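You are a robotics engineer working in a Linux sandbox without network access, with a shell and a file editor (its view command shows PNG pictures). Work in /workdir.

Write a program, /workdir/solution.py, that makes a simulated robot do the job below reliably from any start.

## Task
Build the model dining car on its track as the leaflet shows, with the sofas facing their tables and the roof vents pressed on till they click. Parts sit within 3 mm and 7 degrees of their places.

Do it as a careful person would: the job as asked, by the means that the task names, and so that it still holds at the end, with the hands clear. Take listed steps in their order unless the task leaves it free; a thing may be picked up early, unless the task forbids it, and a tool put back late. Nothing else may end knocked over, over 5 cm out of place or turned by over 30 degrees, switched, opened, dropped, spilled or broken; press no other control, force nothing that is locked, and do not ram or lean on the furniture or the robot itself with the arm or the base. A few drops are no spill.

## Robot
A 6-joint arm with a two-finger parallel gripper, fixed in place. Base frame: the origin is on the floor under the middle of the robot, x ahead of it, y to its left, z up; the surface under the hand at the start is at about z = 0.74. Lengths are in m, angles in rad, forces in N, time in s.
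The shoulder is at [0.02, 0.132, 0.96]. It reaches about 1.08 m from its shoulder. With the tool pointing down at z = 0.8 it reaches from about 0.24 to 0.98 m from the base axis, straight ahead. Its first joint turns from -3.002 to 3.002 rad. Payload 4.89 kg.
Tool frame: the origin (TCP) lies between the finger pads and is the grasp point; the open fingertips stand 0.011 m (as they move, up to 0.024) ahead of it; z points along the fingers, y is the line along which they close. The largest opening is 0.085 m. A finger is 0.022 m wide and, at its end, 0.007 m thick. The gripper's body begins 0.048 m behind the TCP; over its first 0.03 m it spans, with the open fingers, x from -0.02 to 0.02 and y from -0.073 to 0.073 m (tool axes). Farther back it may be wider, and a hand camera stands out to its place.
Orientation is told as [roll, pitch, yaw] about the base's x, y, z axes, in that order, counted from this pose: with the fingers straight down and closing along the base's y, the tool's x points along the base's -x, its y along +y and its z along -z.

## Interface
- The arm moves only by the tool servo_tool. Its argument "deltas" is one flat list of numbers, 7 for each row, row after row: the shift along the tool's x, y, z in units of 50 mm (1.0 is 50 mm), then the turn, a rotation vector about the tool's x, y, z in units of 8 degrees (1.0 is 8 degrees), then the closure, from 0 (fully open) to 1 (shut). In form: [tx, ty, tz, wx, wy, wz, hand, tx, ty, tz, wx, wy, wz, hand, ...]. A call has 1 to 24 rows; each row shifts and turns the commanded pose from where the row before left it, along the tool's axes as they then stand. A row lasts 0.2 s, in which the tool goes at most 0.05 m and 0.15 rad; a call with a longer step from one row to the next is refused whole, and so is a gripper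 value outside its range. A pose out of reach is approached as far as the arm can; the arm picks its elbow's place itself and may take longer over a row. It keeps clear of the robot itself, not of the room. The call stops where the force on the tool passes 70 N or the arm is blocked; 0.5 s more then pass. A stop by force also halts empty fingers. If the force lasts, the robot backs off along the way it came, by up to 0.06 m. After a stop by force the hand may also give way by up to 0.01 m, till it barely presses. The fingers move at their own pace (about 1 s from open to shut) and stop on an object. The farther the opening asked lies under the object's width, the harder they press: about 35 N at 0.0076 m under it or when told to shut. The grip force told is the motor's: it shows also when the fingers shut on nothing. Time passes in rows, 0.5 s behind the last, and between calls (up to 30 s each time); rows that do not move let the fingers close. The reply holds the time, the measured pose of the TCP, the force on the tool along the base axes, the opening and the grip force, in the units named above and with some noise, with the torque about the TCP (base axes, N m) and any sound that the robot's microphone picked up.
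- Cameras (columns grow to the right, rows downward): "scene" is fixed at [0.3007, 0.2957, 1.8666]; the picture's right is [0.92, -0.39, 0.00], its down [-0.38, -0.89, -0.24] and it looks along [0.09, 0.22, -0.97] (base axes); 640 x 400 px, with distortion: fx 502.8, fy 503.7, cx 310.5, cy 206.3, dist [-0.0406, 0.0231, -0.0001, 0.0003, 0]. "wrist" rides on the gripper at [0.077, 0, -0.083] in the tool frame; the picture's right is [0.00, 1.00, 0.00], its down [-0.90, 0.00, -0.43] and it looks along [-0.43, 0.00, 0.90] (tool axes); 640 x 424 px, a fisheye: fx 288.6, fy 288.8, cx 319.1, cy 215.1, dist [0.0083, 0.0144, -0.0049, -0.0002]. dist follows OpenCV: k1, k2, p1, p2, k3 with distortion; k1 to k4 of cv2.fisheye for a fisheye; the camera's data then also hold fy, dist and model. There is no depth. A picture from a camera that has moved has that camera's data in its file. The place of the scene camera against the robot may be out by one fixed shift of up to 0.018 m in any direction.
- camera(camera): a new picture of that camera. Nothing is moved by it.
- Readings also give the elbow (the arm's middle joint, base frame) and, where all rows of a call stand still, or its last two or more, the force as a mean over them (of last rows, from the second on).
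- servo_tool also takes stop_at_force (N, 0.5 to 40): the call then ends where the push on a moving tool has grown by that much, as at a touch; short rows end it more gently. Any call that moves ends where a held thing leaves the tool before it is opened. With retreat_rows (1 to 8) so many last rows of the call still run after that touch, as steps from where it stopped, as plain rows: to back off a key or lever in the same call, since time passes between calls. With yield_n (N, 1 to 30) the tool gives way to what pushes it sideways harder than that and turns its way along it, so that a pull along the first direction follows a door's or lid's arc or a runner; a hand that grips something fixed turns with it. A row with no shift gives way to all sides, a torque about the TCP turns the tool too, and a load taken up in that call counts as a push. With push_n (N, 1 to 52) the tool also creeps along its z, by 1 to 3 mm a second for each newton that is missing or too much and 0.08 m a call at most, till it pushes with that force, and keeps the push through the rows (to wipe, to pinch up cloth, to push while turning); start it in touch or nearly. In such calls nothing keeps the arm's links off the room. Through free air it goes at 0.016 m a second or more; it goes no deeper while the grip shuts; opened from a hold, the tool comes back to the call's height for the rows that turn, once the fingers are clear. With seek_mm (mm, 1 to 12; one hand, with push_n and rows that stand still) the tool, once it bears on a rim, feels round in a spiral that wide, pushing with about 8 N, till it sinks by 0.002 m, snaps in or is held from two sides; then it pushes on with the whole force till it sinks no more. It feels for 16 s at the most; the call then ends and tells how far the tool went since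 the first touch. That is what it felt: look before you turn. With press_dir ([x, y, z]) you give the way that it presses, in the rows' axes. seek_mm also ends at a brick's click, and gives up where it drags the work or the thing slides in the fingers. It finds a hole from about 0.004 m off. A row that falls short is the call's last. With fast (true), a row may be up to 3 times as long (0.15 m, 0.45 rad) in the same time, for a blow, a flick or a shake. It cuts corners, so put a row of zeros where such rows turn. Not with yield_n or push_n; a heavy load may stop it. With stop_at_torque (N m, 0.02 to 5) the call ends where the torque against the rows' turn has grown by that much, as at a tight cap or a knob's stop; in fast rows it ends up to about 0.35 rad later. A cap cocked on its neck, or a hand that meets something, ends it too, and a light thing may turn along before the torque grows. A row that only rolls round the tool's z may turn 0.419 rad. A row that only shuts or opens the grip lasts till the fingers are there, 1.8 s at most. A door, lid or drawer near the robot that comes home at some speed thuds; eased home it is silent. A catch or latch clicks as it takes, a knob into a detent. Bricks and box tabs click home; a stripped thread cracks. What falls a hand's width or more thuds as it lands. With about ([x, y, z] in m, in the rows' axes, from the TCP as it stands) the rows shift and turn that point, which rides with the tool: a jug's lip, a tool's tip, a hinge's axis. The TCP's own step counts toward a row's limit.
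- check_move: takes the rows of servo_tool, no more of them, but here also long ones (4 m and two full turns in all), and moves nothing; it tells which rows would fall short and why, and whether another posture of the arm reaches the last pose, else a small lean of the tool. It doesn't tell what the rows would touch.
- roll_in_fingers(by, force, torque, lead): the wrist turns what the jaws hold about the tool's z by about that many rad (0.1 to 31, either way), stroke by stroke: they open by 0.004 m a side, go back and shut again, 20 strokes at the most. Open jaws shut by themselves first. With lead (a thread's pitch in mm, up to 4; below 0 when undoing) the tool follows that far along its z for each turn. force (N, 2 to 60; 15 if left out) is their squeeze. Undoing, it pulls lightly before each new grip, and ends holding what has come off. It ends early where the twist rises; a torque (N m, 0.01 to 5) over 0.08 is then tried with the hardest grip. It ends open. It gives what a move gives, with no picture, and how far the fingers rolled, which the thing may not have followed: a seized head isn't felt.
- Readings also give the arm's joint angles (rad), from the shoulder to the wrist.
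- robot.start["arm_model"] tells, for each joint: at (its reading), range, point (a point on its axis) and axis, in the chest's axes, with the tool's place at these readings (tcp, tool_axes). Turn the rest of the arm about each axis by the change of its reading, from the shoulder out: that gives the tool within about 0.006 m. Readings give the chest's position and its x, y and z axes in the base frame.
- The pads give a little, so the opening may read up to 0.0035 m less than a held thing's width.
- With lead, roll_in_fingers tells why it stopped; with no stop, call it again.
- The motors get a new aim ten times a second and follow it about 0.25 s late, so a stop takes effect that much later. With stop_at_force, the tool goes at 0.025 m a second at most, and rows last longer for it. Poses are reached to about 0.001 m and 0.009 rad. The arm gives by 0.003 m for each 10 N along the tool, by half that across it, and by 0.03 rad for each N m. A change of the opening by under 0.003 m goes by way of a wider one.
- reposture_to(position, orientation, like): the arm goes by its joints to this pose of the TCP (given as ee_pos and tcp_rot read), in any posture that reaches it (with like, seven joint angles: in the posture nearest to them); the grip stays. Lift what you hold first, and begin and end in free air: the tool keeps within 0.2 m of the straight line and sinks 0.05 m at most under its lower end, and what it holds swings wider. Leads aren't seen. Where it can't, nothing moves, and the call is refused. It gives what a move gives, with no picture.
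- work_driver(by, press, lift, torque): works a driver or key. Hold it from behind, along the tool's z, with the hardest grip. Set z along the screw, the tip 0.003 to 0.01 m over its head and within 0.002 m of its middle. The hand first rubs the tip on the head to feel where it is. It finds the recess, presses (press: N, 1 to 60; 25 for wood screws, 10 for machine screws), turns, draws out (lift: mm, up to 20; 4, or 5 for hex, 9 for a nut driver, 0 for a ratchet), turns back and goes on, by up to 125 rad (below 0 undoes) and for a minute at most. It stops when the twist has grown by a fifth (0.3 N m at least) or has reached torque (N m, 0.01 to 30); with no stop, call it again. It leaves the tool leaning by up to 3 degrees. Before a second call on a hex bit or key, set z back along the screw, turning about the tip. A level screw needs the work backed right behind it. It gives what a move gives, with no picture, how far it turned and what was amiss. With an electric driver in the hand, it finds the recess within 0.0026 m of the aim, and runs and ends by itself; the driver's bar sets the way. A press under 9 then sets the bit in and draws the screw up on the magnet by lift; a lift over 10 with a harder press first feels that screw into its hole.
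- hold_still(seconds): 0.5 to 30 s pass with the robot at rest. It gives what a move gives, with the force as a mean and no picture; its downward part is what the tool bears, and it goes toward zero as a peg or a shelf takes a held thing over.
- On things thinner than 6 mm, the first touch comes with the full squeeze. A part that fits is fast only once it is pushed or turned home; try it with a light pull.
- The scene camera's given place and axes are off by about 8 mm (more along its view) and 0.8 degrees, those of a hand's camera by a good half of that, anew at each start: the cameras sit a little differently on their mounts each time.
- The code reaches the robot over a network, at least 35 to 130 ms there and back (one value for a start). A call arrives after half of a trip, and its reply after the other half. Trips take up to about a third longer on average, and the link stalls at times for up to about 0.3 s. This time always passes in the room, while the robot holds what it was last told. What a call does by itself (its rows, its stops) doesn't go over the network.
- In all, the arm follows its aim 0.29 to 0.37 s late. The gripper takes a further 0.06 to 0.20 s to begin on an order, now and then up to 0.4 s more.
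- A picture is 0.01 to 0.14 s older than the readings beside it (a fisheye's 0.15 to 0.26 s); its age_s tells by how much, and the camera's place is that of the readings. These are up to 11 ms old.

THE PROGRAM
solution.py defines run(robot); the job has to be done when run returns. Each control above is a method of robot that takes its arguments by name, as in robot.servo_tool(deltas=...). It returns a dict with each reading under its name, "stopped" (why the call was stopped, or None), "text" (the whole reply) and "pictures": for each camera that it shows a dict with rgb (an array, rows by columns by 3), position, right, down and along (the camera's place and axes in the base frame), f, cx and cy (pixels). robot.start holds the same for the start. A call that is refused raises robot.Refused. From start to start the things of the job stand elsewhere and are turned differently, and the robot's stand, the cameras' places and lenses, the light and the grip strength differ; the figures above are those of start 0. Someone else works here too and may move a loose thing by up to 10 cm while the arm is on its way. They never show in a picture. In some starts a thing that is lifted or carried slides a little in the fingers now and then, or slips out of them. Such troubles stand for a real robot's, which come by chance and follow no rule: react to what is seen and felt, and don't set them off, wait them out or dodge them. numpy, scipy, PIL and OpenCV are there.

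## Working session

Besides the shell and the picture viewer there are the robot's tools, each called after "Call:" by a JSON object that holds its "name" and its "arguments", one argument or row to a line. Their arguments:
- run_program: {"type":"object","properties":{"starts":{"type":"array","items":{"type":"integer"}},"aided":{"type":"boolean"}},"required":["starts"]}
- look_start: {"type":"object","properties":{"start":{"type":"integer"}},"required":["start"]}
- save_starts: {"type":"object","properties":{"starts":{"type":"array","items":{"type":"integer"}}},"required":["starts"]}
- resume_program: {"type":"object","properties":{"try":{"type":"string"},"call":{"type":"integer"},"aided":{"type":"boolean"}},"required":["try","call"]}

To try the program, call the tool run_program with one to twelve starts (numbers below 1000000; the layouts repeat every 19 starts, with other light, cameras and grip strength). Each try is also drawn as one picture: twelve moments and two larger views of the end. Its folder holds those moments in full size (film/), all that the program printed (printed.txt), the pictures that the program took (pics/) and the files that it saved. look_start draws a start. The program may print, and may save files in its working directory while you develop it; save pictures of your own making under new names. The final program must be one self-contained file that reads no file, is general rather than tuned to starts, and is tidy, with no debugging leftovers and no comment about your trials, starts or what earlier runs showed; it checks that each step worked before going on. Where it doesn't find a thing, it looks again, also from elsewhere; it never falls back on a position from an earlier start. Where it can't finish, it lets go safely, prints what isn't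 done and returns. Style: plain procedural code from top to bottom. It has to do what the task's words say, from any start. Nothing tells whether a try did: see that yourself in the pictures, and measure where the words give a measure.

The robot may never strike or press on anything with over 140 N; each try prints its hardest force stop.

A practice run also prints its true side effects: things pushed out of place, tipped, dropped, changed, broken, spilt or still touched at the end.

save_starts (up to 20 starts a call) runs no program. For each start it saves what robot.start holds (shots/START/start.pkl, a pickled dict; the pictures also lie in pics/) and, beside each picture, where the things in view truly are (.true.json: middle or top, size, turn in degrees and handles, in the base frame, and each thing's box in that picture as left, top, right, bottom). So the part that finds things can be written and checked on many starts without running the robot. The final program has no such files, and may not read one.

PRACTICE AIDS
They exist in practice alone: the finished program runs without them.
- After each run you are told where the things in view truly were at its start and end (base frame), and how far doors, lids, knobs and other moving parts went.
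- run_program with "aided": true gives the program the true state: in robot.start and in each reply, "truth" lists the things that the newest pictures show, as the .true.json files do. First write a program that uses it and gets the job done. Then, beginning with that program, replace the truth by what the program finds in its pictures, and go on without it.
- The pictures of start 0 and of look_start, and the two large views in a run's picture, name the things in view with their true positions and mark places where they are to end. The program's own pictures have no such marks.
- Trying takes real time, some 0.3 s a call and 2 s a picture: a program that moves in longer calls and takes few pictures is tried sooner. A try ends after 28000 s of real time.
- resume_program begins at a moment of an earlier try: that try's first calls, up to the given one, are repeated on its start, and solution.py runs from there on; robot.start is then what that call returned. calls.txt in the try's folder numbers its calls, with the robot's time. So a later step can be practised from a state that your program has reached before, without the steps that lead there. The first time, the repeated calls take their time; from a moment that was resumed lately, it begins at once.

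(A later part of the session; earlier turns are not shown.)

Call:
{"name": "run_program", "arguments": {
  "starts": [84,85,86,87,88,89,90,91,92,93,94,95],
  "aided": true
}}

```text
start 84: the program crashed; ended at 0 s after 0 calls; force stops 0; side effects: none; picture: runs/033_start84/film.png
truly, at the start (base frame, m): bogie middle [0.334, 0.638, 0.755], turned 154.0 degrees; bogie middle [0.664, 0.175, 0.755], turned 60.0 degrees; carriage floor middle [0.442, 0.37, 0.781], turned -48.0 degrees; model sofa middle [0.153, 0.8, 0.754], turned 116.0 degrees; model sofa middle [0.288, 0.763, 0.754], turned -143.0 degrees; model sofa middle [0.916, 0.35, 0.754], turned -16.0 degrees; model sofa middle [0.753, 0.33, 0.754], turned 64.0 degrees; model table middle [0.204, 0.623, 0.75], turned 168.0 degrees; model table middle [0.165, 0.584, 0.75], turned 53.0 degrees; model counter middle [0.281, 0.483, 0.759], turned -122.0 degrees; carriage end middle [0.79, 0.205, 0.765], turned -106.0 degrees; carriage end middle [0.837, 0.385, 0.765], turned 169.0 degrees; window wall middle [0.363, 0.802, 0.771], turned -42.0 degrees; window wall middle [0.396, 0.839, 0.771], turned -42.0 degrees; carriage roof middle [0.656, 0.535, 0.748], turned -46.0 degrees; roof vent middle [0.718, 0.125, 0.747], turned 105.0 degrees
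truly, at the end (base frame, m): bogie middle [0.334, 0.638, 0.755], turned 154.0 degrees; bogie middle [0.664, 0.175, 0.755], turned 60.0 degrees; carriage floor middle [0.442, 0.37, 0.781], turned -48.0 degrees; model sofa middle [0.153, 0.8, 0.754], turned 116.0 degrees; model sofa middle [0.288, 0.763, 0.754], turned -143.0 degrees; model sofa middle [0.916, 0.35, 0.754], turned -16.0 degrees; model sofa middle [0.753, 0.33, 0.754], turned 64.0 degrees; model table middle [0.204, 0.623, 0.75], turned 168.0 degrees; model table middle [0.165, 0.584, 0.75], turned 53.0 degrees; model counter middle [0.281, 0.483, 0.759], turned -122.0 degrees; carriage end middle [0.79, 0.205, 0.765], turned -106.0 degrees; carriage end middle [0.837, 0.385, 0.765], turned 169.0 degrees; window wall middle [0.363, 0.802, 0.771], turned -42.0 degrees; window wall middle [0.396, 0.839, 0.771], turned -42.0 degrees; carriage roof middle [0.656, 0.535, 0.748], turned -46.0 degrees; roof vent middle [0.718, 0.125, 0.747], turned 105.0 degrees
Traceback (most recent call last):
  File "solution.py", line 1853, in run
    _D['drops'] = list(DROPS(_D['rng'])) if DROPS else []
                       ~~~~~^^^^^^^^^^^
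  File "solution.py", line 1940, in <lambda>
    DROPS = lambda r: [int(i) for i in r.choice(np.arange(17), 3, replace=False, p=np.array([.5,.5,2.5,1,1,1,1,1,1,1,1,1,1.2,1.2,1.1,1,1])/19)]
                                       ~~~~~~~~^^^^^^^^^^^^^^^^^^^^^^^^^^^^^^^^^^^^^^^^^^^^^^^^^^^^^^^^^^^^^^^^^^^^^^^^^^^^^^^^^^^^^^^^^^^^^^^
  File "numpy/random/_generator.pyx", line 894, in numpy.random._generator.Generator.choice
ValueError: Probabilities do not sum to 1. See Notes section of docstring for more information.

start 85: the program crashed; ended at 0 s after 0 calls; force stops 0; side effects: none; picture: runs/033_start85/film.png
truly, at the start (base frame, m): bogie middle [0.131, 0.547, 0.755], turned -155.0 degrees; bogie middle [0.628, 0.101, 0.755], turned 68.0 degrees; carriage floor middle [0.326, 0.291, 0.781], turned -43.0 degrees; model sofa middle [0.172, 0.485, 0.754], turned 77.0 degrees; model sofa middle [0.094, 0.747, 0.754], turned 50.0 degrees; model sofa middle [0.747, 0.28, 0.754], turned -4.0 degrees; model sofa middle [0.369, 0.363, 0.754], turned -88.0 degrees; model table middle [0.022, 0.63, 0.75], turned -80.0 degrees; model table middle [0.299, 0.446, 0.75], turned 102.0 degrees; model counter middle [0.356, 0.839, 0.759], turned 58.0 degrees; carriage end middle [0.841, 0.404, 0.765], turned -138.0 degrees; carriage end middle [0.717, 0.218, 0.765], turned -167.0 degrees; window wall middle [0.265, 0.727, 0.771], turned -43.0 degrees; window wall middle [0.299, 0.764, 0.771], turned -43.0 degrees; carriage roof middle [0.558, 0.466, 0.748], turned -43.0 degrees; roof vent middle [0.502, 0.113, 0.747], turned 104.0 degrees
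truly, at the end (base frame, m): bogie middle [0.131, 0.547, 0.755], turned -155.0 degrees; bogie middle [0.628, 0.101, 0.755], turned 68.0 degrees; carriage floor middle [0.326, 0.291, 0.781], turned -43.0 degrees; model sofa middle [0.172, 0.485, 0.754], turned 77.0 degrees; model sofa middle [0.094, 0.747, 0.754], turned 50.0 degrees; model sofa middle [0.747, 0.28, 0.754], turned -4.0 degrees; model sofa middle [0.369, 0.363, 0.754], turned -88.0 degrees; model table middle [0.022, 0.63, 0.75], turned -80.0 degrees; model table middle [0.299, 0.446, 0.75], turned 102.0 degrees; model counter middle [0.356, 0.839, 0.759], turned 58.0 degrees; carriage end middle [0.841, 0.404, 0.765], turned -138.0 degrees; carriage end middle [0.717, 0.218, 0.765], turned -167.0 degrees; window wall middle [0.265, 0.727, 0.771], turned -43.0 degrees; window wall middle [0.299, 0.764, 0.771], turned -43.0 degrees; carriage roof middle [0.558, 0.466, 0.748], turned -43.0 degrees; roof vent middle [0.502, 0.113, 0.747], turned 104.0 degrees
Traceback (most recent call last):
  File "solution.py", line 1853, in run
    _D['drops'] = list(DROPS(_D['rng'])) if DROPS else []
                       ~~~~~^^^^^^^^^^^
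  File "solution.py", line 1940, in <lambda>
    DROPS = lambda r: [int(i) for i in r.choice(np.arange(17), 3, replace=False, p=np.array([.5,.5,2.5,1,1,1,1,1,1,1,1,1,1.2,1.2,1.1,1,1])/19)]
                                       ~~~~~~~~^^^^^^^^^^^^^^^^^^^^^^^^^^^^^^^^^^^^^^^^^^^^^^^^^^^^^^^^^^^^^^^^^^^^^^^^^^^^^^^^^^^^^^^^^^^^^^^
  File "numpy/random/_generator.pyx", line 894, in numpy.random._generator.Generator.choice
ValueError: Probabilities do not sum to 1. See Notes section of docstring for more information.

start 86: the program crashed; ended at 0 s after 0 calls; force stops 0; side effects: none; picture: runs/033_start86/film.png
truly, at the start (base frame, m): bogie middle [0.152, 0.445, 0.755], turned -53.0 degrees; bogie middle [0.539, 0.109, 0.755], turned -107.0 degrees; carriage floor middle [0.346, 0.302, 0.781], turned -50.0 degrees; model sofa middle [0.12, 0.644, 0.754], turned 82.0 degrees; model sofa middle [0.057, 0.492, 0.754], turned 4.0 degrees; model sofa middle [0.668, 0.01, 0.754], turned 133.0 degrees; model sofa middle [0.735, 0.238, 0.754], turned -65.0 degrees; model table middle [0.16, 0.585, 0.75], turned 77.0 degrees; model table middle [0.298, 0.238, 0.75], turned 51.0 degrees; model counter middle [0.061, 0.576, 0.759], turned 130.0 degrees; carriage end middle [0.655, 0.078, 0.765], turned 168.0 degrees; carriage end middle [0.678, 0.304, 0.765], turned 78.0 degrees; window wall middle [0.212, 0.722, 0.771], turned -41.0 degrees; window wall middle [0.245, 0.759, 0.771], turned -41.0 degrees; carriage roof middle [0.441, 0.513, 0.748], turned -46.0 degrees; roof vent middle [0.573, 0.375, 0.747], turned -151.0 degrees
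truly, at the end (base frame, m): bogie middle [0.152, 0.445, 0.755], turned -53.0 degrees; bogie middle [0.539, 0.109, 0.755], turned -107.0 degrees; carriage floor middle [0.346, 0.302, 0.781], turned -50.0 degrees; model sofa middle [0.12, 0.644, 0.754], turned 82.0 degrees; model sofa middle [0.057, 0.492, 0.754], turned 4.0 degrees; model sofa middle [0.668, 0.01, 0.754], turned 133.0 degrees; model sofa middle [0.735, 0.238, 0.754], turned -65.0 degrees; model table middle [0.16, 0.585, 0.75], turned 77.0 degrees; model table middle [0.298, 0.238, 0.75], turned 51.0 degrees; model counter middle [0.061, 0.576, 0.759], turned 130.0 degrees; carriage end middle [0.655, 0.078, 0.765], turned 168.0 degrees; carriage end middle [0.678, 0.304, 0.765], turned 78.0 degrees; window wall middle [0.212, 0.722, 0.771], turned -41.0 degrees; window wall middle [0.245, 0.759, 0.771], turned -41.0 degrees; carriage roof middle [0.441, 0.513, 0.748], turned -46.0 degrees; roof vent middle [0.573, 0.375, 0.747], turned -151.0 degrees
Traceback (most recent call last):
  File "solution.py", line 1853, in run
    _D['drops'] = list(DROPS(_D['rng'])) if DROPS else []
                       ~~~~~^^^^^^^^^^^
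  File "solution.py", line 1940, in <lambda>
    DROPS = lambda r: [int(i) for i in r.choice(np.arange(17), 3, replace=False, p=np.array([.5,.5,2.5,1,1,1,1,1,1,1,1,1,1.2,1.2,1.1,1,1])/19)]
                                       ~~~~~~~~^^^^^^^^^^^^^^^^^^^^^^^^^^^^^^^^^^^^^^^^^^^^^^^^^^^^^^^^^^^^^^^^^^^^^^^^^^^^^^^^^^^^^^^^^^^^^^^
  File "numpy/random/_generator.pyx", line 894, in numpy.random._generator.Generator.choice
ValueError: Probabilities do not sum to 1. See Notes section of docstring for more information.

start 87: the program crashed; ended at 0 s after 0 calls; force stops 0; side effects: none; picture: runs/033_start87/film.png
truly, at the start (base frame, m): bogie middle [-0.013, 0.617, 0.755], turned 167.0 degrees; bogie middle [0.429, 0.19, 0.755], turned -57.0 degrees; carriage floor middle [0.252, 0.407, 0.781], turned -48.0 degrees; model sofa middle [0.106, 0.671, 0.754], turned 94.0 degrees; model sofa middle [0.186, 0.628, 0.754], turned 116.0 degrees; model sofa middle [0.706, 0.232, 0.754], turned -93.0 degrees; model sofa middle [0.621, 0.079, 0.754], turned 73.0 degrees; model table middle [0.385, 0.792, 0.75], turned 159.0 degrees; model table middle [0.115, 0.578, 0.75], turned 49.0 degrees; model counter middle [0.145, 0.405, 0.759], turned -101.0 degrees; carriage end middle [0.631, 0.259, 0.765], turned 62.0 degrees; carriage end middle [0.522, 0.14, 0.765], turned -31.0 degrees; window wall middle [0.198, 0.734, 0.771], turned -48.0 degrees; window wall middle [0.235, 0.767, 0.771], turned -48.0 degrees; carriage roof middle [0.517, 0.463, 0.748], turned -51.0 degrees; roof vent middle [0.472, 0.089, 0.747], turned -162.0 degrees
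truly, at the end (base frame, m): bogie middle [-0.013, 0.617, 0.755], turned 167.0 degrees; bogie middle [0.429, 0.19, 0.755], turned -57.0 degrees; carriage floor middle [0.252, 0.407, 0.781], turned -48.0 degrees; model sofa middle [0.106, 0.671, 0.754], turned 94.0 degrees; model sofa middle [0.186, 0.628, 0.754], turned 116.0 degrees; model sofa middle [0.706, 0.232, 0.754], turned -93.0 degrees; model sofa middle [0.621, 0.079, 0.754], turned 73.0 degrees; model table middle [0.385, 0.792, 0.75], turned 159.0 degrees; model table middle [0.115, 0.578, 0.75], turned 49.0 degrees; model counter middle [0.145, 0.405, 0.759], turned -101.0 degrees; carriage end middle [0.631, 0.259, 0.765], turned 62.0 degrees; carriage end middle [0.522, 0.14, 0.765], turned -31.0 degrees; window wall middle [0.198, 0.734, 0.771], turned -48.0 degrees; window wall middle [0.235, 0.767, 0.771], turned -48.0 degrees; carriage roof middle [0.517, 0.463, 0.748], turned -51.0 degrees; roof vent middle [0.472, 0.089, 0.747], turned -162.0 degrees
Traceback (most recent call last):
  File "solution.py", line 1853, in run
    _D['drops'] = list(DROPS(_D['rng'])) if DROPS else []
                       ~~~~~^^^^^^^^^^^
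  File "solution.py", line 1940, in <lambda>
    DROPS = lambda r: [int(i) for i in r.choice(np.arange(17), 3, replace=False, p=np.array([.5,.5,2.5,1,1,1,1,1,1,1,1,1,1.2,1.2,1.1,1,1])/19)]
                                       ~~~~~~~~^^^^^^^^^^^^^^^^^^^^^^^^^^^^^^^^^^^^^^^^^^^^^^^^^^^^^^^^^^^^^^^^^^^^^^^^^^^^^^^^^^^^^^^^^^^^^^^
  File "numpy/random/_generator.pyx", line 894, in numpy.random._generator.Generator.choice
ValueError: Probabilities do not sum to 1. See Notes section of docstring for more information.

start 88: the program crashed; ended at 0 s after 0 calls; force stops 0; side effects: none; picture: runs/033_start88/film.png
truly, at the start (base frame, m): bogie middle [0.179, 0.637, 0.755], turned -41.0 degrees; bogie middle [0.488, 0.336, 0.755], turned -126.0 degrees; carriage floor middle [0.354, 0.51, 0.781], turned -50.0 degrees; model sofa middle [0.288, 0.759, 0.754], turned 34.0 degrees; model sofa middle [0.19, 0.731, 0.754], turned -173.0 degrees; model sofa middle [0.333, 0.433, 0.754], turned 50.0 degrees; model sofa middle [0.701, 0.396, 0.754], turned 126.0 degrees; model table middle [0.184, 0.831, 0.75], turned -9.0 degrees; model table middle [0.499, 0.882, 0.75], turned 33.0 degrees; model counter middle [0.228, 0.504, 0.759], turned 76.0 degrees; carriage end middle [0.62, 0.396, 0.765], turned -26.0 degrees; carriage end middle [0.738, 0.226, 0.765], turned -165.0 degrees; window wall middle [0.286, 0.849, 0.771], turned -45.0 degrees; window wall middle [0.322, 0.884, 0.771], turned -45.0 degrees; carriage roof middle [0.601, 0.595, 0.748], turned 139.0 degrees; roof vent middle [0.601, 0.266, 0.747], turned 31.0 degrees
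truly, at the end (base frame, m): bogie middle [0.179, 0.637, 0.755], turned -41.0 degrees; bogie middle [0.488, 0.336, 0.755], turned -126.0 degrees; carriage floor middle [0.354, 0.51, 0.781], turned -50.0 degrees; model sofa middle [0.288, 0.759, 0.754], turned 34.0 degrees; model sofa middle [0.19, 0.731, 0.754], turned -173.0 degrees; model sofa middle [0.333, 0.433, 0.754], turned 50.0 degrees; model sofa middle [0.701, 0.396, 0.754], turned 126.0 degrees; model table middle [0.184, 0.831, 0.75], turned -9.0 degrees; model table middle [0.499, 0.882, 0.75], turned 33.0 degrees; model counter middle [0.228, 0.504, 0.759], turned 76.0 degrees; carriage end middle [0.62, 0.396, 0.765], turned -26.0 degrees; carriage end middle [0.738, 0.226, 0.765], turned -165.0 degrees; window wall middle [0.286, 0.849, 0.771], turned -45.0 degrees; window wall middle [0.322, 0.884, 0.771], turned -45.0 degrees; carriage roof middle [0.601, 0.595, 0.748], turned 139.0 degrees; roof vent middle [0.601, 0.266, 0.747], turned 31.0 degrees
Traceback (most recent call last):
  File "solution.py", line 1853, in run
    _D['drops'] = list(DROPS(_D['rng'])) if DROPS else []
                       ~~~~~^^^^^^^^^^^
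  File "solution.py", line 1940, in <lambda>
    DROPS = lambda r: [int(i) for i in r.choice(np.arange(17), 3, replace=False, p=np.array([.5,.5,2.5,1,1,1,1,1,1,1,1,1,1.2,1.2,1.1,1,1])/19)]
                                       ~~~~~~~~^^^^^^^^^^^^^^^^^^^^^^^^^^^^^^^^^^^^^^^^^^^^^^^^^^^^^^^^^^^^^^^^^^^^^^^^^^^^^^^^^^^^^^^^^^^^^^^
  File "numpy/random/_generator.pyx", line 894, in numpy.random._generator.Generator.choice
ValueError: Probabilities do not sum to 1. See Notes section of docstring for more information.

start 89: the program crashed; ended at 0 s after 0 calls; force stops 0; side effects: none; picture: runs/033_start89/film.png
truly, at the start (base frame, m): bogie middle [0.263, 0.636, 0.755], turned 112.0 degrees; bogie middle [0.785, 0.241, 0.755], turned 92.0 degrees; carriage floor middle [0.412, 0.435, 0.781], turned -45.0 degrees; model sofa middle [0.311, 0.43, 0.754], turned 11.0 degrees; model sofa middle [0.136, 0.728, 0.754], turned 80.0 degrees; model sofa middle [0.575, 0.213, 0.754], turned 112.0 degrees; model sofa middle [0.4, 0.35, 0.754], turned 35.0 degrees; model table middle [0.304, 0.709, 0.75], turned 108.0 degrees; model table middle [0.208, 0.548, 0.75], turned -154.0 degrees; model counter middle [0.168, 0.62, 0.759], turned 156.0 degrees; carriage end middle [0.826, 0.381, 0.765], turned -82.0 degrees; carriage end middle [0.702, 0.359, 0.765], turned -19.0 degrees; window wall middle [0.322, 0.799, 0.771], turned -47.0 degrees; window wall middle [0.359, 0.833, 0.771], turned -47.0 degrees; carriage roof middle [0.593, 0.577, 0.748], turned -42.0 degrees; roof vent middle [0.685, 0.232, 0.747], turned 31.0 degrees
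truly, at the end (base frame, m): bogie middle [0.263, 0.636, 0.755], turned 112.0 degrees; bogie middle [0.785, 0.241, 0.755], turned 92.0 degrees; carriage floor middle [0.412, 0.435, 0.781], turned -45.0 degrees; model sofa middle [0.311, 0.43, 0.754], turned 11.0 degrees; model sofa middle [0.136, 0.728, 0.754], turned 80.0 degrees; model sofa middle [0.575, 0.213, 0.754], turned 112.0 degrees; model sofa middle [0.4, 0.35, 0.754], turned 35.0 degrees; model table middle [0.304, 0.709, 0.75], turned 108.0 degrees; model table middle [0.208, 0.548, 0.75], turned -154.0 degrees; model counter middle [0.168, 0.62, 0.759], turned 156.0 degrees; carriage end middle [0.826, 0.381, 0.765], turned -82.0 degrees; carriage end middle [0.702, 0.359, 0.765], turned -19.0 degrees; window wall middle [0.322, 0.799, 0.771], turned -47.0 degrees; window wall middle [0.359, 0.833, 0.771], turned -47.0 degrees; carriage roof middle [0.593, 0.577, 0.748], turned -42.0 degrees; roof vent middle [0.685, 0.232, 0.747], turned 31.0 degrees
Traceback (most recent call last):
  File "solution.py", line 1853, in run
    _D['drops'] = list(DROPS(_D['rng'])) if DROPS else []
                       ~~~~~^^^^^^^^^^^
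  File "solution.py", line 1940, in <lambda>
    DROPS = lambda r: [int(i) for i in r.choice(np.arange(17), 3, replace=False, p=np.array([.5,.5,2.5,1,1,1,1,1,1,1,1,1,1.2,1.2,1.1,1,1])/19)]
                                       ~~~~~~~~^^^^^^^^^^^^^^^^^^^^^^^^^^^^^^^^^^^^^^^^^^^^^^^^^^^^^^^^^^^^^^^^^^^^^^^^^^^^^^^^^^^^^^^^^^^^^^^
  File "numpy/random/_generator.pyx", line 894, in numpy.random._generator.Generator.choice
ValueError: Probabilities do not sum to 1. See Notes section of docstring for more information.

start 90: the program crashed; ended at 0 s after 0 calls; force stops 0; side effects: none; picture: runs/033_start90/film.png
truly, at the start (base frame, m): bogie middle [0.165, 0.542, 0.755], turned -5.0 degrees; bogie middle [0.64, 0.163, 0.755], turned -31.0 degrees; carriage floor middle [0.368, 0.359, 0.781], turned -46.0 degrees; model sofa middle [0.244, 0.578, 0.754], turned -70.0 degrees; model sofa middle [0.065, 0.59, 0.754], turned -92.0 degrees; model sofa middle [0.794, 0.228, 0.754], turned -125.0 degrees; model sofa middle [0.372, 0.222, 0.754], turned 50.0 degrees; model table middle [0.171, 0.702, 0.75], turned -34.0 degrees; model table middle [0.386, 0.625, 0.75], turned 176.0 degrees; model counter middle [0.45, 0.765, 0.759], turned 85.0 degrees; carriage end middle [0.613, 0.297, 0.765], turned 153.0 degrees; carriage end middle [0.585, 0.048, 0.765], turned -5.0 degrees; window wall middle [0.24, 0.743, 0.771], turned -45.0 degrees; window wall middle [0.275, 0.778, 0.771], turned -45.0 degrees; carriage roof middle [0.555, 0.484, 0.748], turned -45.0 degrees; roof vent middle [0.557, 0.171, 0.747], turned -171.0 degrees
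truly, at the end (base frame, m): bogie middle [0.165, 0.542, 0.755], turned -5.0 degrees; bogie middle [0.64, 0.163, 0.755], turned -31.0 degrees; carriage floor middle [0.368, 0.359, 0.781], turned -46.0 degrees; model sofa middle [0.244, 0.578, 0.754], turned -70.0 degrees; model sofa middle [0.065, 0.59, 0.754], turned -92.0 degrees; model sofa middle [0.794, 0.228, 0.754], turned -125.0 degrees; model sofa middle [0.372, 0.222, 0.754], turned 50.0 degrees; model table middle [0.171, 0.702, 0.75], turned -34.0 degrees; model table middle [0.386, 0.625, 0.75], turned 176.0 degrees; model counter middle [0.45, 0.765, 0.759], turned 85.0 degrees; carriage end middle [0.613, 0.297, 0.765], turned 153.0 degrees; carriage end middle [0.585, 0.048, 0.765], turned -5.0 degrees; window wall middle [0.24, 0.743, 0.771], turned -45.0 degrees; window wall middle [0.275, 0.778, 0.771], turned -45.0 degrees; carriage roof middle [0.555, 0.484, 0.748], turned -45.0 degrees; roof vent middle [0.557, 0.171, 0.747], turned -171.0 degrees
Traceback (most recent call last):
  File "solution.py", line 1853, in run
    _D['drops'] = list(DROPS(_D['rng'])) if DROPS else []
                       ~~~~~^^^^^^^^^^^
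  File "solution.py", line 1940, in <lambda>
    DROPS = lambda r: [int(i) for i in r.choice(np.arange(17), 3, replace=False, p=np.array([.5,.5,2.5,1,1,1,1,1,1,1,1,1,1.2,1.2,1.1,1,1])/19)]
                                       ~~~~~~~~^^^^^^^^^^^^^^^^^^^^^^^^^^^^^^^^^^^^^^^^^^^^^^^^^^^^^^^^^^^^^^^^^^^^^^^^^^^^^^^^^^^^^^^^^^^^^^^
  File "numpy/random/_generator.pyx", line 894, in numpy.random._generator.Generator.choice
ValueError: Probabilities do not sum to 1. See Notes section of docstring for more information.

start 91: the program crashed; ended at 0 s after 0 calls; force stops 0; side effects: none; picture: runs/033_start91/film.png
truly, at the start (base frame, m): bogie middle [0.23, 0.574, 0.755], turned -25.0 degrees; bogie middle [0.89, 0.394, 0.755], turned -156.0 degrees; carriage floor middle [0.426, 0.398, 0.781], turned 120.0 degrees; model sofa middle [0.21, 0.728, 0.754], turned 111.0 degrees; model sofa middle [0.481, 0.946, 0.754], turned -75.0 degrees; model sofa middle [0.692, 0.236, 0.754], turned -55.0 degrees; model sofa middle [0.678, 0.085, 0.754], turned 174.0 degrees; model table middle [0.469, 0.725, 0.75], turned -152.0 degrees; model table middle [0.294, 0.635, 0.75], turned -112.0 degrees; model counter middle [0.331, 0.675, 0.759], turned 60.0 degrees; carriage end middle [0.572, 0.209, 0.765], turned -145.0 degrees; carriage end middle [0.744, 0.298, 0.765], turned -61.0 degrees; window wall middle [0.3, 0.81, 0.771], turned -37.0 degrees; window wall middle [0.33, 0.85, 0.771], turned -37.0 degrees; carriage roof middle [0.65, 0.558, 0.748], turned -45.0 degrees; roof vent middle [0.678, 0.365, 0.747], turned 92.0 degrees
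truly, at the end (base frame, m): bogie middle [0.23, 0.574, 0.755], turned -25.0 degrees; bogie middle [0.89, 0.394, 0.755], turned -156.0 degrees; carriage floor middle [0.426, 0.398, 0.781], turned 120.0 degrees; model sofa middle [0.21, 0.728, 0.754], turned 111.0 degrees; model sofa middle [0.481, 0.946, 0.754], turned -75.0 degrees; model sofa middle [0.692, 0.236, 0.754], turned -55.0 degrees; model sofa middle [0.678, 0.085, 0.754], turned 174.0 degrees; model table middle [0.469, 0.725, 0.75], turned -152.0 degrees; model table middle [0.294, 0.635, 0.75], turned -112.0 degrees; model counter middle [0.331, 0.675, 0.759], turned 60.0 degrees; carriage end middle [0.572, 0.209, 0.765], turned -145.0 degrees; carriage end middle [0.744, 0.298, 0.765], turned -61.0 degrees; window wall middle [0.3, 0.81, 0.771], turned -37.0 degrees; window wall middle [0.33, 0.85, 0.771], turned -37.0 degrees; carriage roof middle [0.65, 0.558, 0.748], turned -45.0 degrees; roof vent middle [0.678, 0.365, 0.747], turned 92.0 degrees
Traceback (most recent call last):
  File "solution.py", line 1853, in run
    _D['drops'] = list(DROPS(_D['rng'])) if DROPS else []
                       ~~~~~^^^^^^^^^^^
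  File "solution.py", line 1940, in <lambda>
    DROPS = lambda r: [int(i) for i in r.choice(np.arange(17), 3, replace=False, p=np.array([.5,.5,2.5,1,1,1,1,1,1,1,1,1,1.2,1.2,1.1,1,1])/19)]
                                       ~~~~~~~~^^^^^^^^^^^^^^^^^^^^^^^^^^^^^^^^^^^^^^^^^^^^^^^^^^^^^^^^^^^^^^^^^^^^^^^^^^^^^^^^^^^^^^^^^^^^^^^
  File "numpy/random/_generator.pyx", line 894, in numpy.random._generator.Generator.choice
ValueError: Probabilities do not sum to 1. See Notes section of docstring for more information.

start 92: the program crashed; ended at 0 s after 0 calls; force stops 0; side effects: none; picture: runs/033_start92/film.png
truly, at the start (base frame, m): bogie middle [0.504, 0.443, 0.755], turned -97.0 degrees; bogie middle [0.443, -0.229, 0.755], turned -114.0 degrees; carriage floor middle [0.46, 0.08, 0.781], turned -85.0 degrees; model sofa middle [0.506, 0.347, 0.754], turned 115.0 degrees; model sofa middle [0.39, 0.27, 0.754], turned -40.0 degrees; model sofa middle [0.572, -0.31, 0.754], turned -51.0 degrees; model sofa middle [0.428, -0.134, 0.754], turned 70.0 degrees; model table middle [0.447, 0.355, 0.75], turned -164.0 degrees; model table middle [0.38, 0.075, 0.75], turned -127.0 degrees; model counter middle [0.438, 0.537, 0.759], turned -1.0 degrees; carriage end middle [0.483, -0.322, 0.765], turned 25.0 degrees; carriage end middle [0.635, -0.222, 0.765], turned -174.0 degrees; window wall middle [0.66, 0.394, 0.771], turned -86.0 degrees; window wall middle [0.709, 0.398, 0.771], turned -86.0 degrees; carriage roof middle [0.659, 0.057, 0.748], turned -91.0 degrees; roof vent middle [0.697, -0.14, 0.747], turned 70.0 degrees
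truly, at the end (base frame, m): bogie middle [0.504, 0.443, 0.755], turned -97.0 degrees; bogie middle [0.443, -0.229, 0.755], turned -114.0 degrees; carriage floor middle [0.46, 0.08, 0.781], turned -85.0 degrees; model sofa middle [0.506, 0.347, 0.754], turned 115.0 degrees; model sofa middle [0.39, 0.27, 0.754], turned -40.0 degrees; model sofa middle [0.572, -0.31, 0.754], turned -51.0 degrees; model sofa middle [0.428, -0.134, 0.754], turned 70.0 degrees; model table middle [0.447, 0.355, 0.75], turned -164.0 degrees; model table middle [0.38, 0.075, 0.75], turned -127.0 degrees; model counter middle [0.438, 0.537, 0.759], turned -1.0 degrees; carriage end middle [0.483, -0.322, 0.765], turned 25.0 degrees; carriage end middle [0.635, -0.222, 0.765], turned -174.0 degrees; window wall middle [0.66, 0.394, 0.771], turned -86.0 degrees; window wall middle [0.709, 0.398, 0.771], turned -86.0 degrees; carriage roof middle [0.659, 0.057, 0.748], turned -91.0 degrees; roof vent middle [0.697, -0.14, 0.747], turned 70.0 degrees
Traceback (most recent call last):
  File "solution.py", line 1853, in run
    _D['drops'] = list(DROPS(_D['rng'])) if DROPS else []
                       ~~~~~^^^^^^^^^^^
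  File "solution.py", line 1940, in <lambda>
    DROPS = lambda r: [int(i) for i in r.choice(np.arange(17), 3, replace=False, p=np.array([.5,.5,2.5,1,1,1,1,1,1,1,1,1,1.2,1.2,1.1,1,1])/19)]
                                       ~~~~~~~~^^^^^^^^^^^^^^^^^^^^^^^^^^^^^^^^^^^^^^^^^^^^^^^^^^^^^^^^^^^^^^^^^^^^^^^^^^^^^^^^^^^^^^^^^^^^^^^
  File "numpy/random/_generator.pyx", line 894, in numpy.random._generator.Generator.choice
ValueError: Probabilities do not sum to 1. See Notes section of docstring for more information.

start 93: the program crashed; ended at 0 s after 0 calls; force stops 0; side effects: none; picture: runs/033_start93/film.png
truly, at the start (base frame, m): bogie middle [0.568, 0.527, 0.755], turned 59.0 degrees; bogie middle [0.686, -0.299, 0.755], turned -135.0 degrees; carriage floor middle [0.532, 0.129, 0.781], turned -88.0 degrees; model sofa middle [0.536, 0.655, 0.754], turned 12.0 degrees; model sofa middle [0.576, 0.433, 0.754], turned 126.0 degrees; model sofa middle [0.499, -0.068, 0.754], turned 15.0 degrees; model sofa middle [0.69, -0.086, 0.754], turned -99.0 degrees; model table middle [0.536, 0.368, 0.75], turned -175.0 degrees; model table middle [0.48, 0.54, 0.75], turned -42.0 degrees; model counter middle [0.475, 0.328, 0.759], turned -125.0 degrees; carriage end middle [0.778, -0.14, 0.765], turned -99.0 degrees; carriage end middle [0.508, -0.298, 0.765], turned -21.0 degrees; window wall middle [0.693, 0.523, 0.771], turned -98.0 degrees; window wall middle [0.742, 0.516, 0.771], turned -98.0 degrees; carriage roof middle [0.8, 0.167, 0.748], turned -97.0 degrees; roof vent middle [0.796, -0.022, 0.747], turned 49.0 degrees
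truly, at the end (base frame, m): bogie middle [0.568, 0.527, 0.755], turned 59.0 degrees; bogie middle [0.686, -0.299, 0.755], turned -135.0 degrees; carriage floor middle [0.532, 0.129, 0.781], turned -88.0 degrees; model sofa middle [0.536, 0.655, 0.754], turned 12.0 degrees; model sofa middle [0.576, 0.433, 0.754], turned 126.0 degrees; model sofa middle [0.499, -0.068, 0.754], turned 15.0 degrees; model sofa middle [0.69, -0.086, 0.754], turned -99.0 degrees; model table middle [0.536, 0.368, 0.75], turned -175.0 degrees; model table middle [0.48, 0.54, 0.75], turned -42.0 degrees; model counter middle [0.475, 0.328, 0.759], turned -125.0 degrees; carriage end middle [0.778, -0.14, 0.765], turned -99.0 degrees; carriage end middle [0.508, -0.298, 0.765], turned -21.0 degrees; window wall middle [0.693, 0.523, 0.771], turned -98.0 degrees; window wall middle [0.742, 0.516, 0.771], turned -98.0 degrees; carriage roof middle [0.8, 0.167, 0.748], turned -97.0 degrees; roof vent middle [0.796, -0.022, 0.747], turned 49.0 degrees
Traceback (most recent call last):
  File "solution.py", line 1853, in run
    _D['drops'] = list(DROPS(_D['rng'])) if DROPS else []
                       ~~~~~^^^^^^^^^^^
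  File "solution.py", line 1940, in <lambda>
    DROPS = lambda r: [int(i) for i in r.choice(np.arange(17), 3, replace=False, p=np.array([.5,.5,2.5,1,1,1,1,1,1,1,1,1,1.2,1.2,1.1,1,1])/19)]
                                       ~~~~~~~~^^^^^^^^^^^^^^^^^^^^^^^^^^^^^^^^^^^^^^^^^^^^^^^^^^^^^^^^^^^^^^^^^^^^^^^^^^^^^^^^^^^^^^^^^^^^^^^
  File "numpy/random/_generator.pyx", line 894, in numpy.random._generator.Generator.choice
ValueError: Probabilities do not sum to 1. See Notes section of docstring for more information.

start 94: the program crashed; ended at 0 s after 0 calls; force stops 0; side effects: none; picture: runs/033_start94/film.png
truly, at the start (base frame, m): bogie middle [0.215, 0.69, 0.755], turned 68.0 degrees; bogie middle [0.542, 0.301, 0.755], turned 79.0 degrees; carriage floor middle [0.356, 0.452, 0.781], turned 133.0 degrees; model sofa middle [0.139, 0.967, 0.754], turned -47.0 degrees; model sofa middle [0.077, 0.768, 0.754], turned 71.0 degrees; model sofa middle [0.488, 0.197, 0.754], turned 93.0 degrees; model sofa middle [0.396, 0.294, 0.754], turned -128.0 degrees; model table middle [0.125, 0.817, 0.75], turned -96.0 degrees; model table middle [0.145, 0.652, 0.75], turned 150.0 degrees; model counter middle [0.121, 0.574, 0.759], turned -141.0 degrees; carriage end middle [0.624, 0.442, 0.765], turned -180.0 degrees; carriage end middle [0.68, 0.127, 0.765], turned -146.0 degrees; window wall middle [0.26, 0.829, 0.771], turned -44.0 degrees; window wall middle [0.295, 0.865, 0.771], turned -44.0 degrees; carriage roof middle [0.567, 0.622, 0.748], turned -46.0 degrees; roof vent middle [0.709, 0.416, 0.747], turned -105.0 degrees
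truly, at the end (base frame, m): bogie middle [0.215, 0.69, 0.755], turned 68.0 degrees; bogie middle [0.542, 0.301, 0.755], turned 79.0 degrees; carriage floor middle [0.356, 0.452, 0.781], turned 133.0 degrees; model sofa middle [0.139, 0.967, 0.754], turned -47.0 degrees; model sofa middle [0.077, 0.768, 0.754], turned 71.0 degrees; model sofa middle [0.488, 0.197, 0.754], turned 93.0 degrees; model sofa middle [0.396, 0.294, 0.754], turned -128.0 degrees; model table middle [0.125, 0.817, 0.75], turned -96.0 degrees; model table middle [0.145, 0.652, 0.75], turned 150.0 degrees; model counter middle [0.121, 0.574, 0.759], turned -141.0 degrees; carriage end middle [0.624, 0.442, 0.765], turned -180.0 degrees; carriage end middle [0.68, 0.127, 0.765], turned -146.0 degrees; window wall middle [0.26, 0.829, 0.771], turned -44.0 degrees; window wall middle [0.295, 0.865, 0.771], turned -44.0 degrees; carriage roof middle [0.567, 0.622, 0.748], turned -46.0 degrees; roof vent middle [0.709, 0.416, 0.747], turned -105.0 degrees
Traceback (most recent call last):
  File "solution.py", line 1853, in run
    _D['drops'] = list(DROPS(_D['rng'])) if DROPS else []
                       ~~~~~^^^^^^^^^^^
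  File "solution.py", line 1940, in <lambda>
    DROPS = lambda r: [int(i) for i in r.choice(np.arange(17), 3, replace=False, p=np.array([.5,.5,2.5,1,1,1,1,1,1,1,1,1,1.2,1.2,1.1,1,1])/19)]
                                       ~~~~~~~~^^^^^^^^^^^^^^^^^^^^^^^^^^^^^^^^^^^^^^^^^^^^^^^^^^^^^^^^^^^^^^^^^^^^^^^^^^^^^^^^^^^^^^^^^^^^^^^
  File "numpy/random/_generator.pyx", line 894, in numpy.random._generator.Generator.choice
ValueError: Probabilities do not sum to 1. See Notes section of docstring for more information.

start 95: the program crashed; ended at 0 s after 0 calls; force stops 0; side effects: none; picture: runs/033_start95/film.png
truly, at the start (base frame, m): bogie middle [0.188, 0.695, 0.755], turned 7.0 degrees; bogie middle [0.856, 0.302, 0.755], turned -71.0 degrees; carriage floor middle [0.405, 0.365, 0.781], turned 146.0 degrees; model sofa middle [0.309, 0.634, 0.754], turned -124.0 degrees; model sofa middle [0.286, 0.58, 0.754], turned 147.0 degrees; model sofa middle [0.622, 0.254, 0.754], turned -11.0 degrees; model sofa middle [0.657, 0.317, 0.754], turned 159.0 degrees; model table middle [0.378, 0.847, 0.75], turned -158.0 degrees; model table middle [0.251, 0.534, 0.75], turned 142.0 degrees; model counter middle [0.065, 0.66, 0.759], turned 31.0 degrees; carriage end middle [0.598, 0.154, 0.765], turned 78.0 degrees; carriage end middle [0.7, 0.21, 0.765], turned 175.0 degrees; window wall middle [0.304, 0.757, 0.771], turned -45.0 degrees; window wall middle [0.339, 0.792, 0.771], turned -45.0 degrees; carriage roof middle [0.559, 0.544, 0.748], turned -44.0 degrees; roof vent middle [0.673, 0.536, 0.747], turned -158.0 degrees
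truly, at the end (base frame, m): bogie middle [0.188, 0.695, 0.755], turned 7.0 degrees; bogie middle [0.856, 0.302, 0.755], turned -71.0 degrees; carriage floor middle [0.405, 0.365, 0.781], turned 146.0 degrees; model sofa middle [0.309, 0.634, 0.754], turned -124.0 degrees; model sofa middle [0.286, 0.58, 0.754], turned 147.0 degrees; model sofa middle [0.622, 0.254, 0.754], turned -11.0 degrees; model sofa middle [0.657, 0.317, 0.754], turned 159.0 degrees; model table middle [0.378, 0.847, 0.75], turned -158.0 degrees; model table middle [0.251, 0.534, 0.75], turned 142.0 degrees; model counter middle [0.065, 0.66, 0.759], turned 31.0 degrees; carriage end middle [0.598, 0.154, 0.765], turned 78.0 degrees; carriage end middle [0.7, 0.21, 0.765], turned 175.0 degrees; window wall middle [0.304, 0.757, 0.771], turned -45.0 degrees; window wall middle [0.339, 0.792, 0.771], turned -45.0 degrees; carriage roof middle [0.559, 0.544, 0.748], turned -44.0 degrees; roof vent middle [0.673, 0.536, 0.747], turned -158.0 degrees
Traceback (most recent call last):
  File "solution.py", line 1853, in run
    _D['drops'] = list(DROPS(_D['rng'])) if DROPS else []
                       ~~~~~^^^^^^^^^^^
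  File "solution.py", line 1940, in <lambda>
    DROPS = lambda r: [int(i) for i in r.choice(np.arange(17), 3, replace=False, p=np.array([.5,.5,2.5,1,1,1,1,1,1,1,1,1,1.2,1.2,1.1,1,1])/19)]
                                       ~~~~~~~~^^^^^^^^^^^^^^^^^^^^^^^^^^^^^^^^^^^^^^^^^^^^^^^^^^^^^^^^^^^^^^^^^^^^^^^^^^^^^^^^^^^^^^^^^^^^^^^
  File "numpy/random/_generator.pyx", line 894, in numpy.random._generator.Generator.choice
ValueError: Probabilities do not sum to 1. See Notes section of docstring for more information.
```

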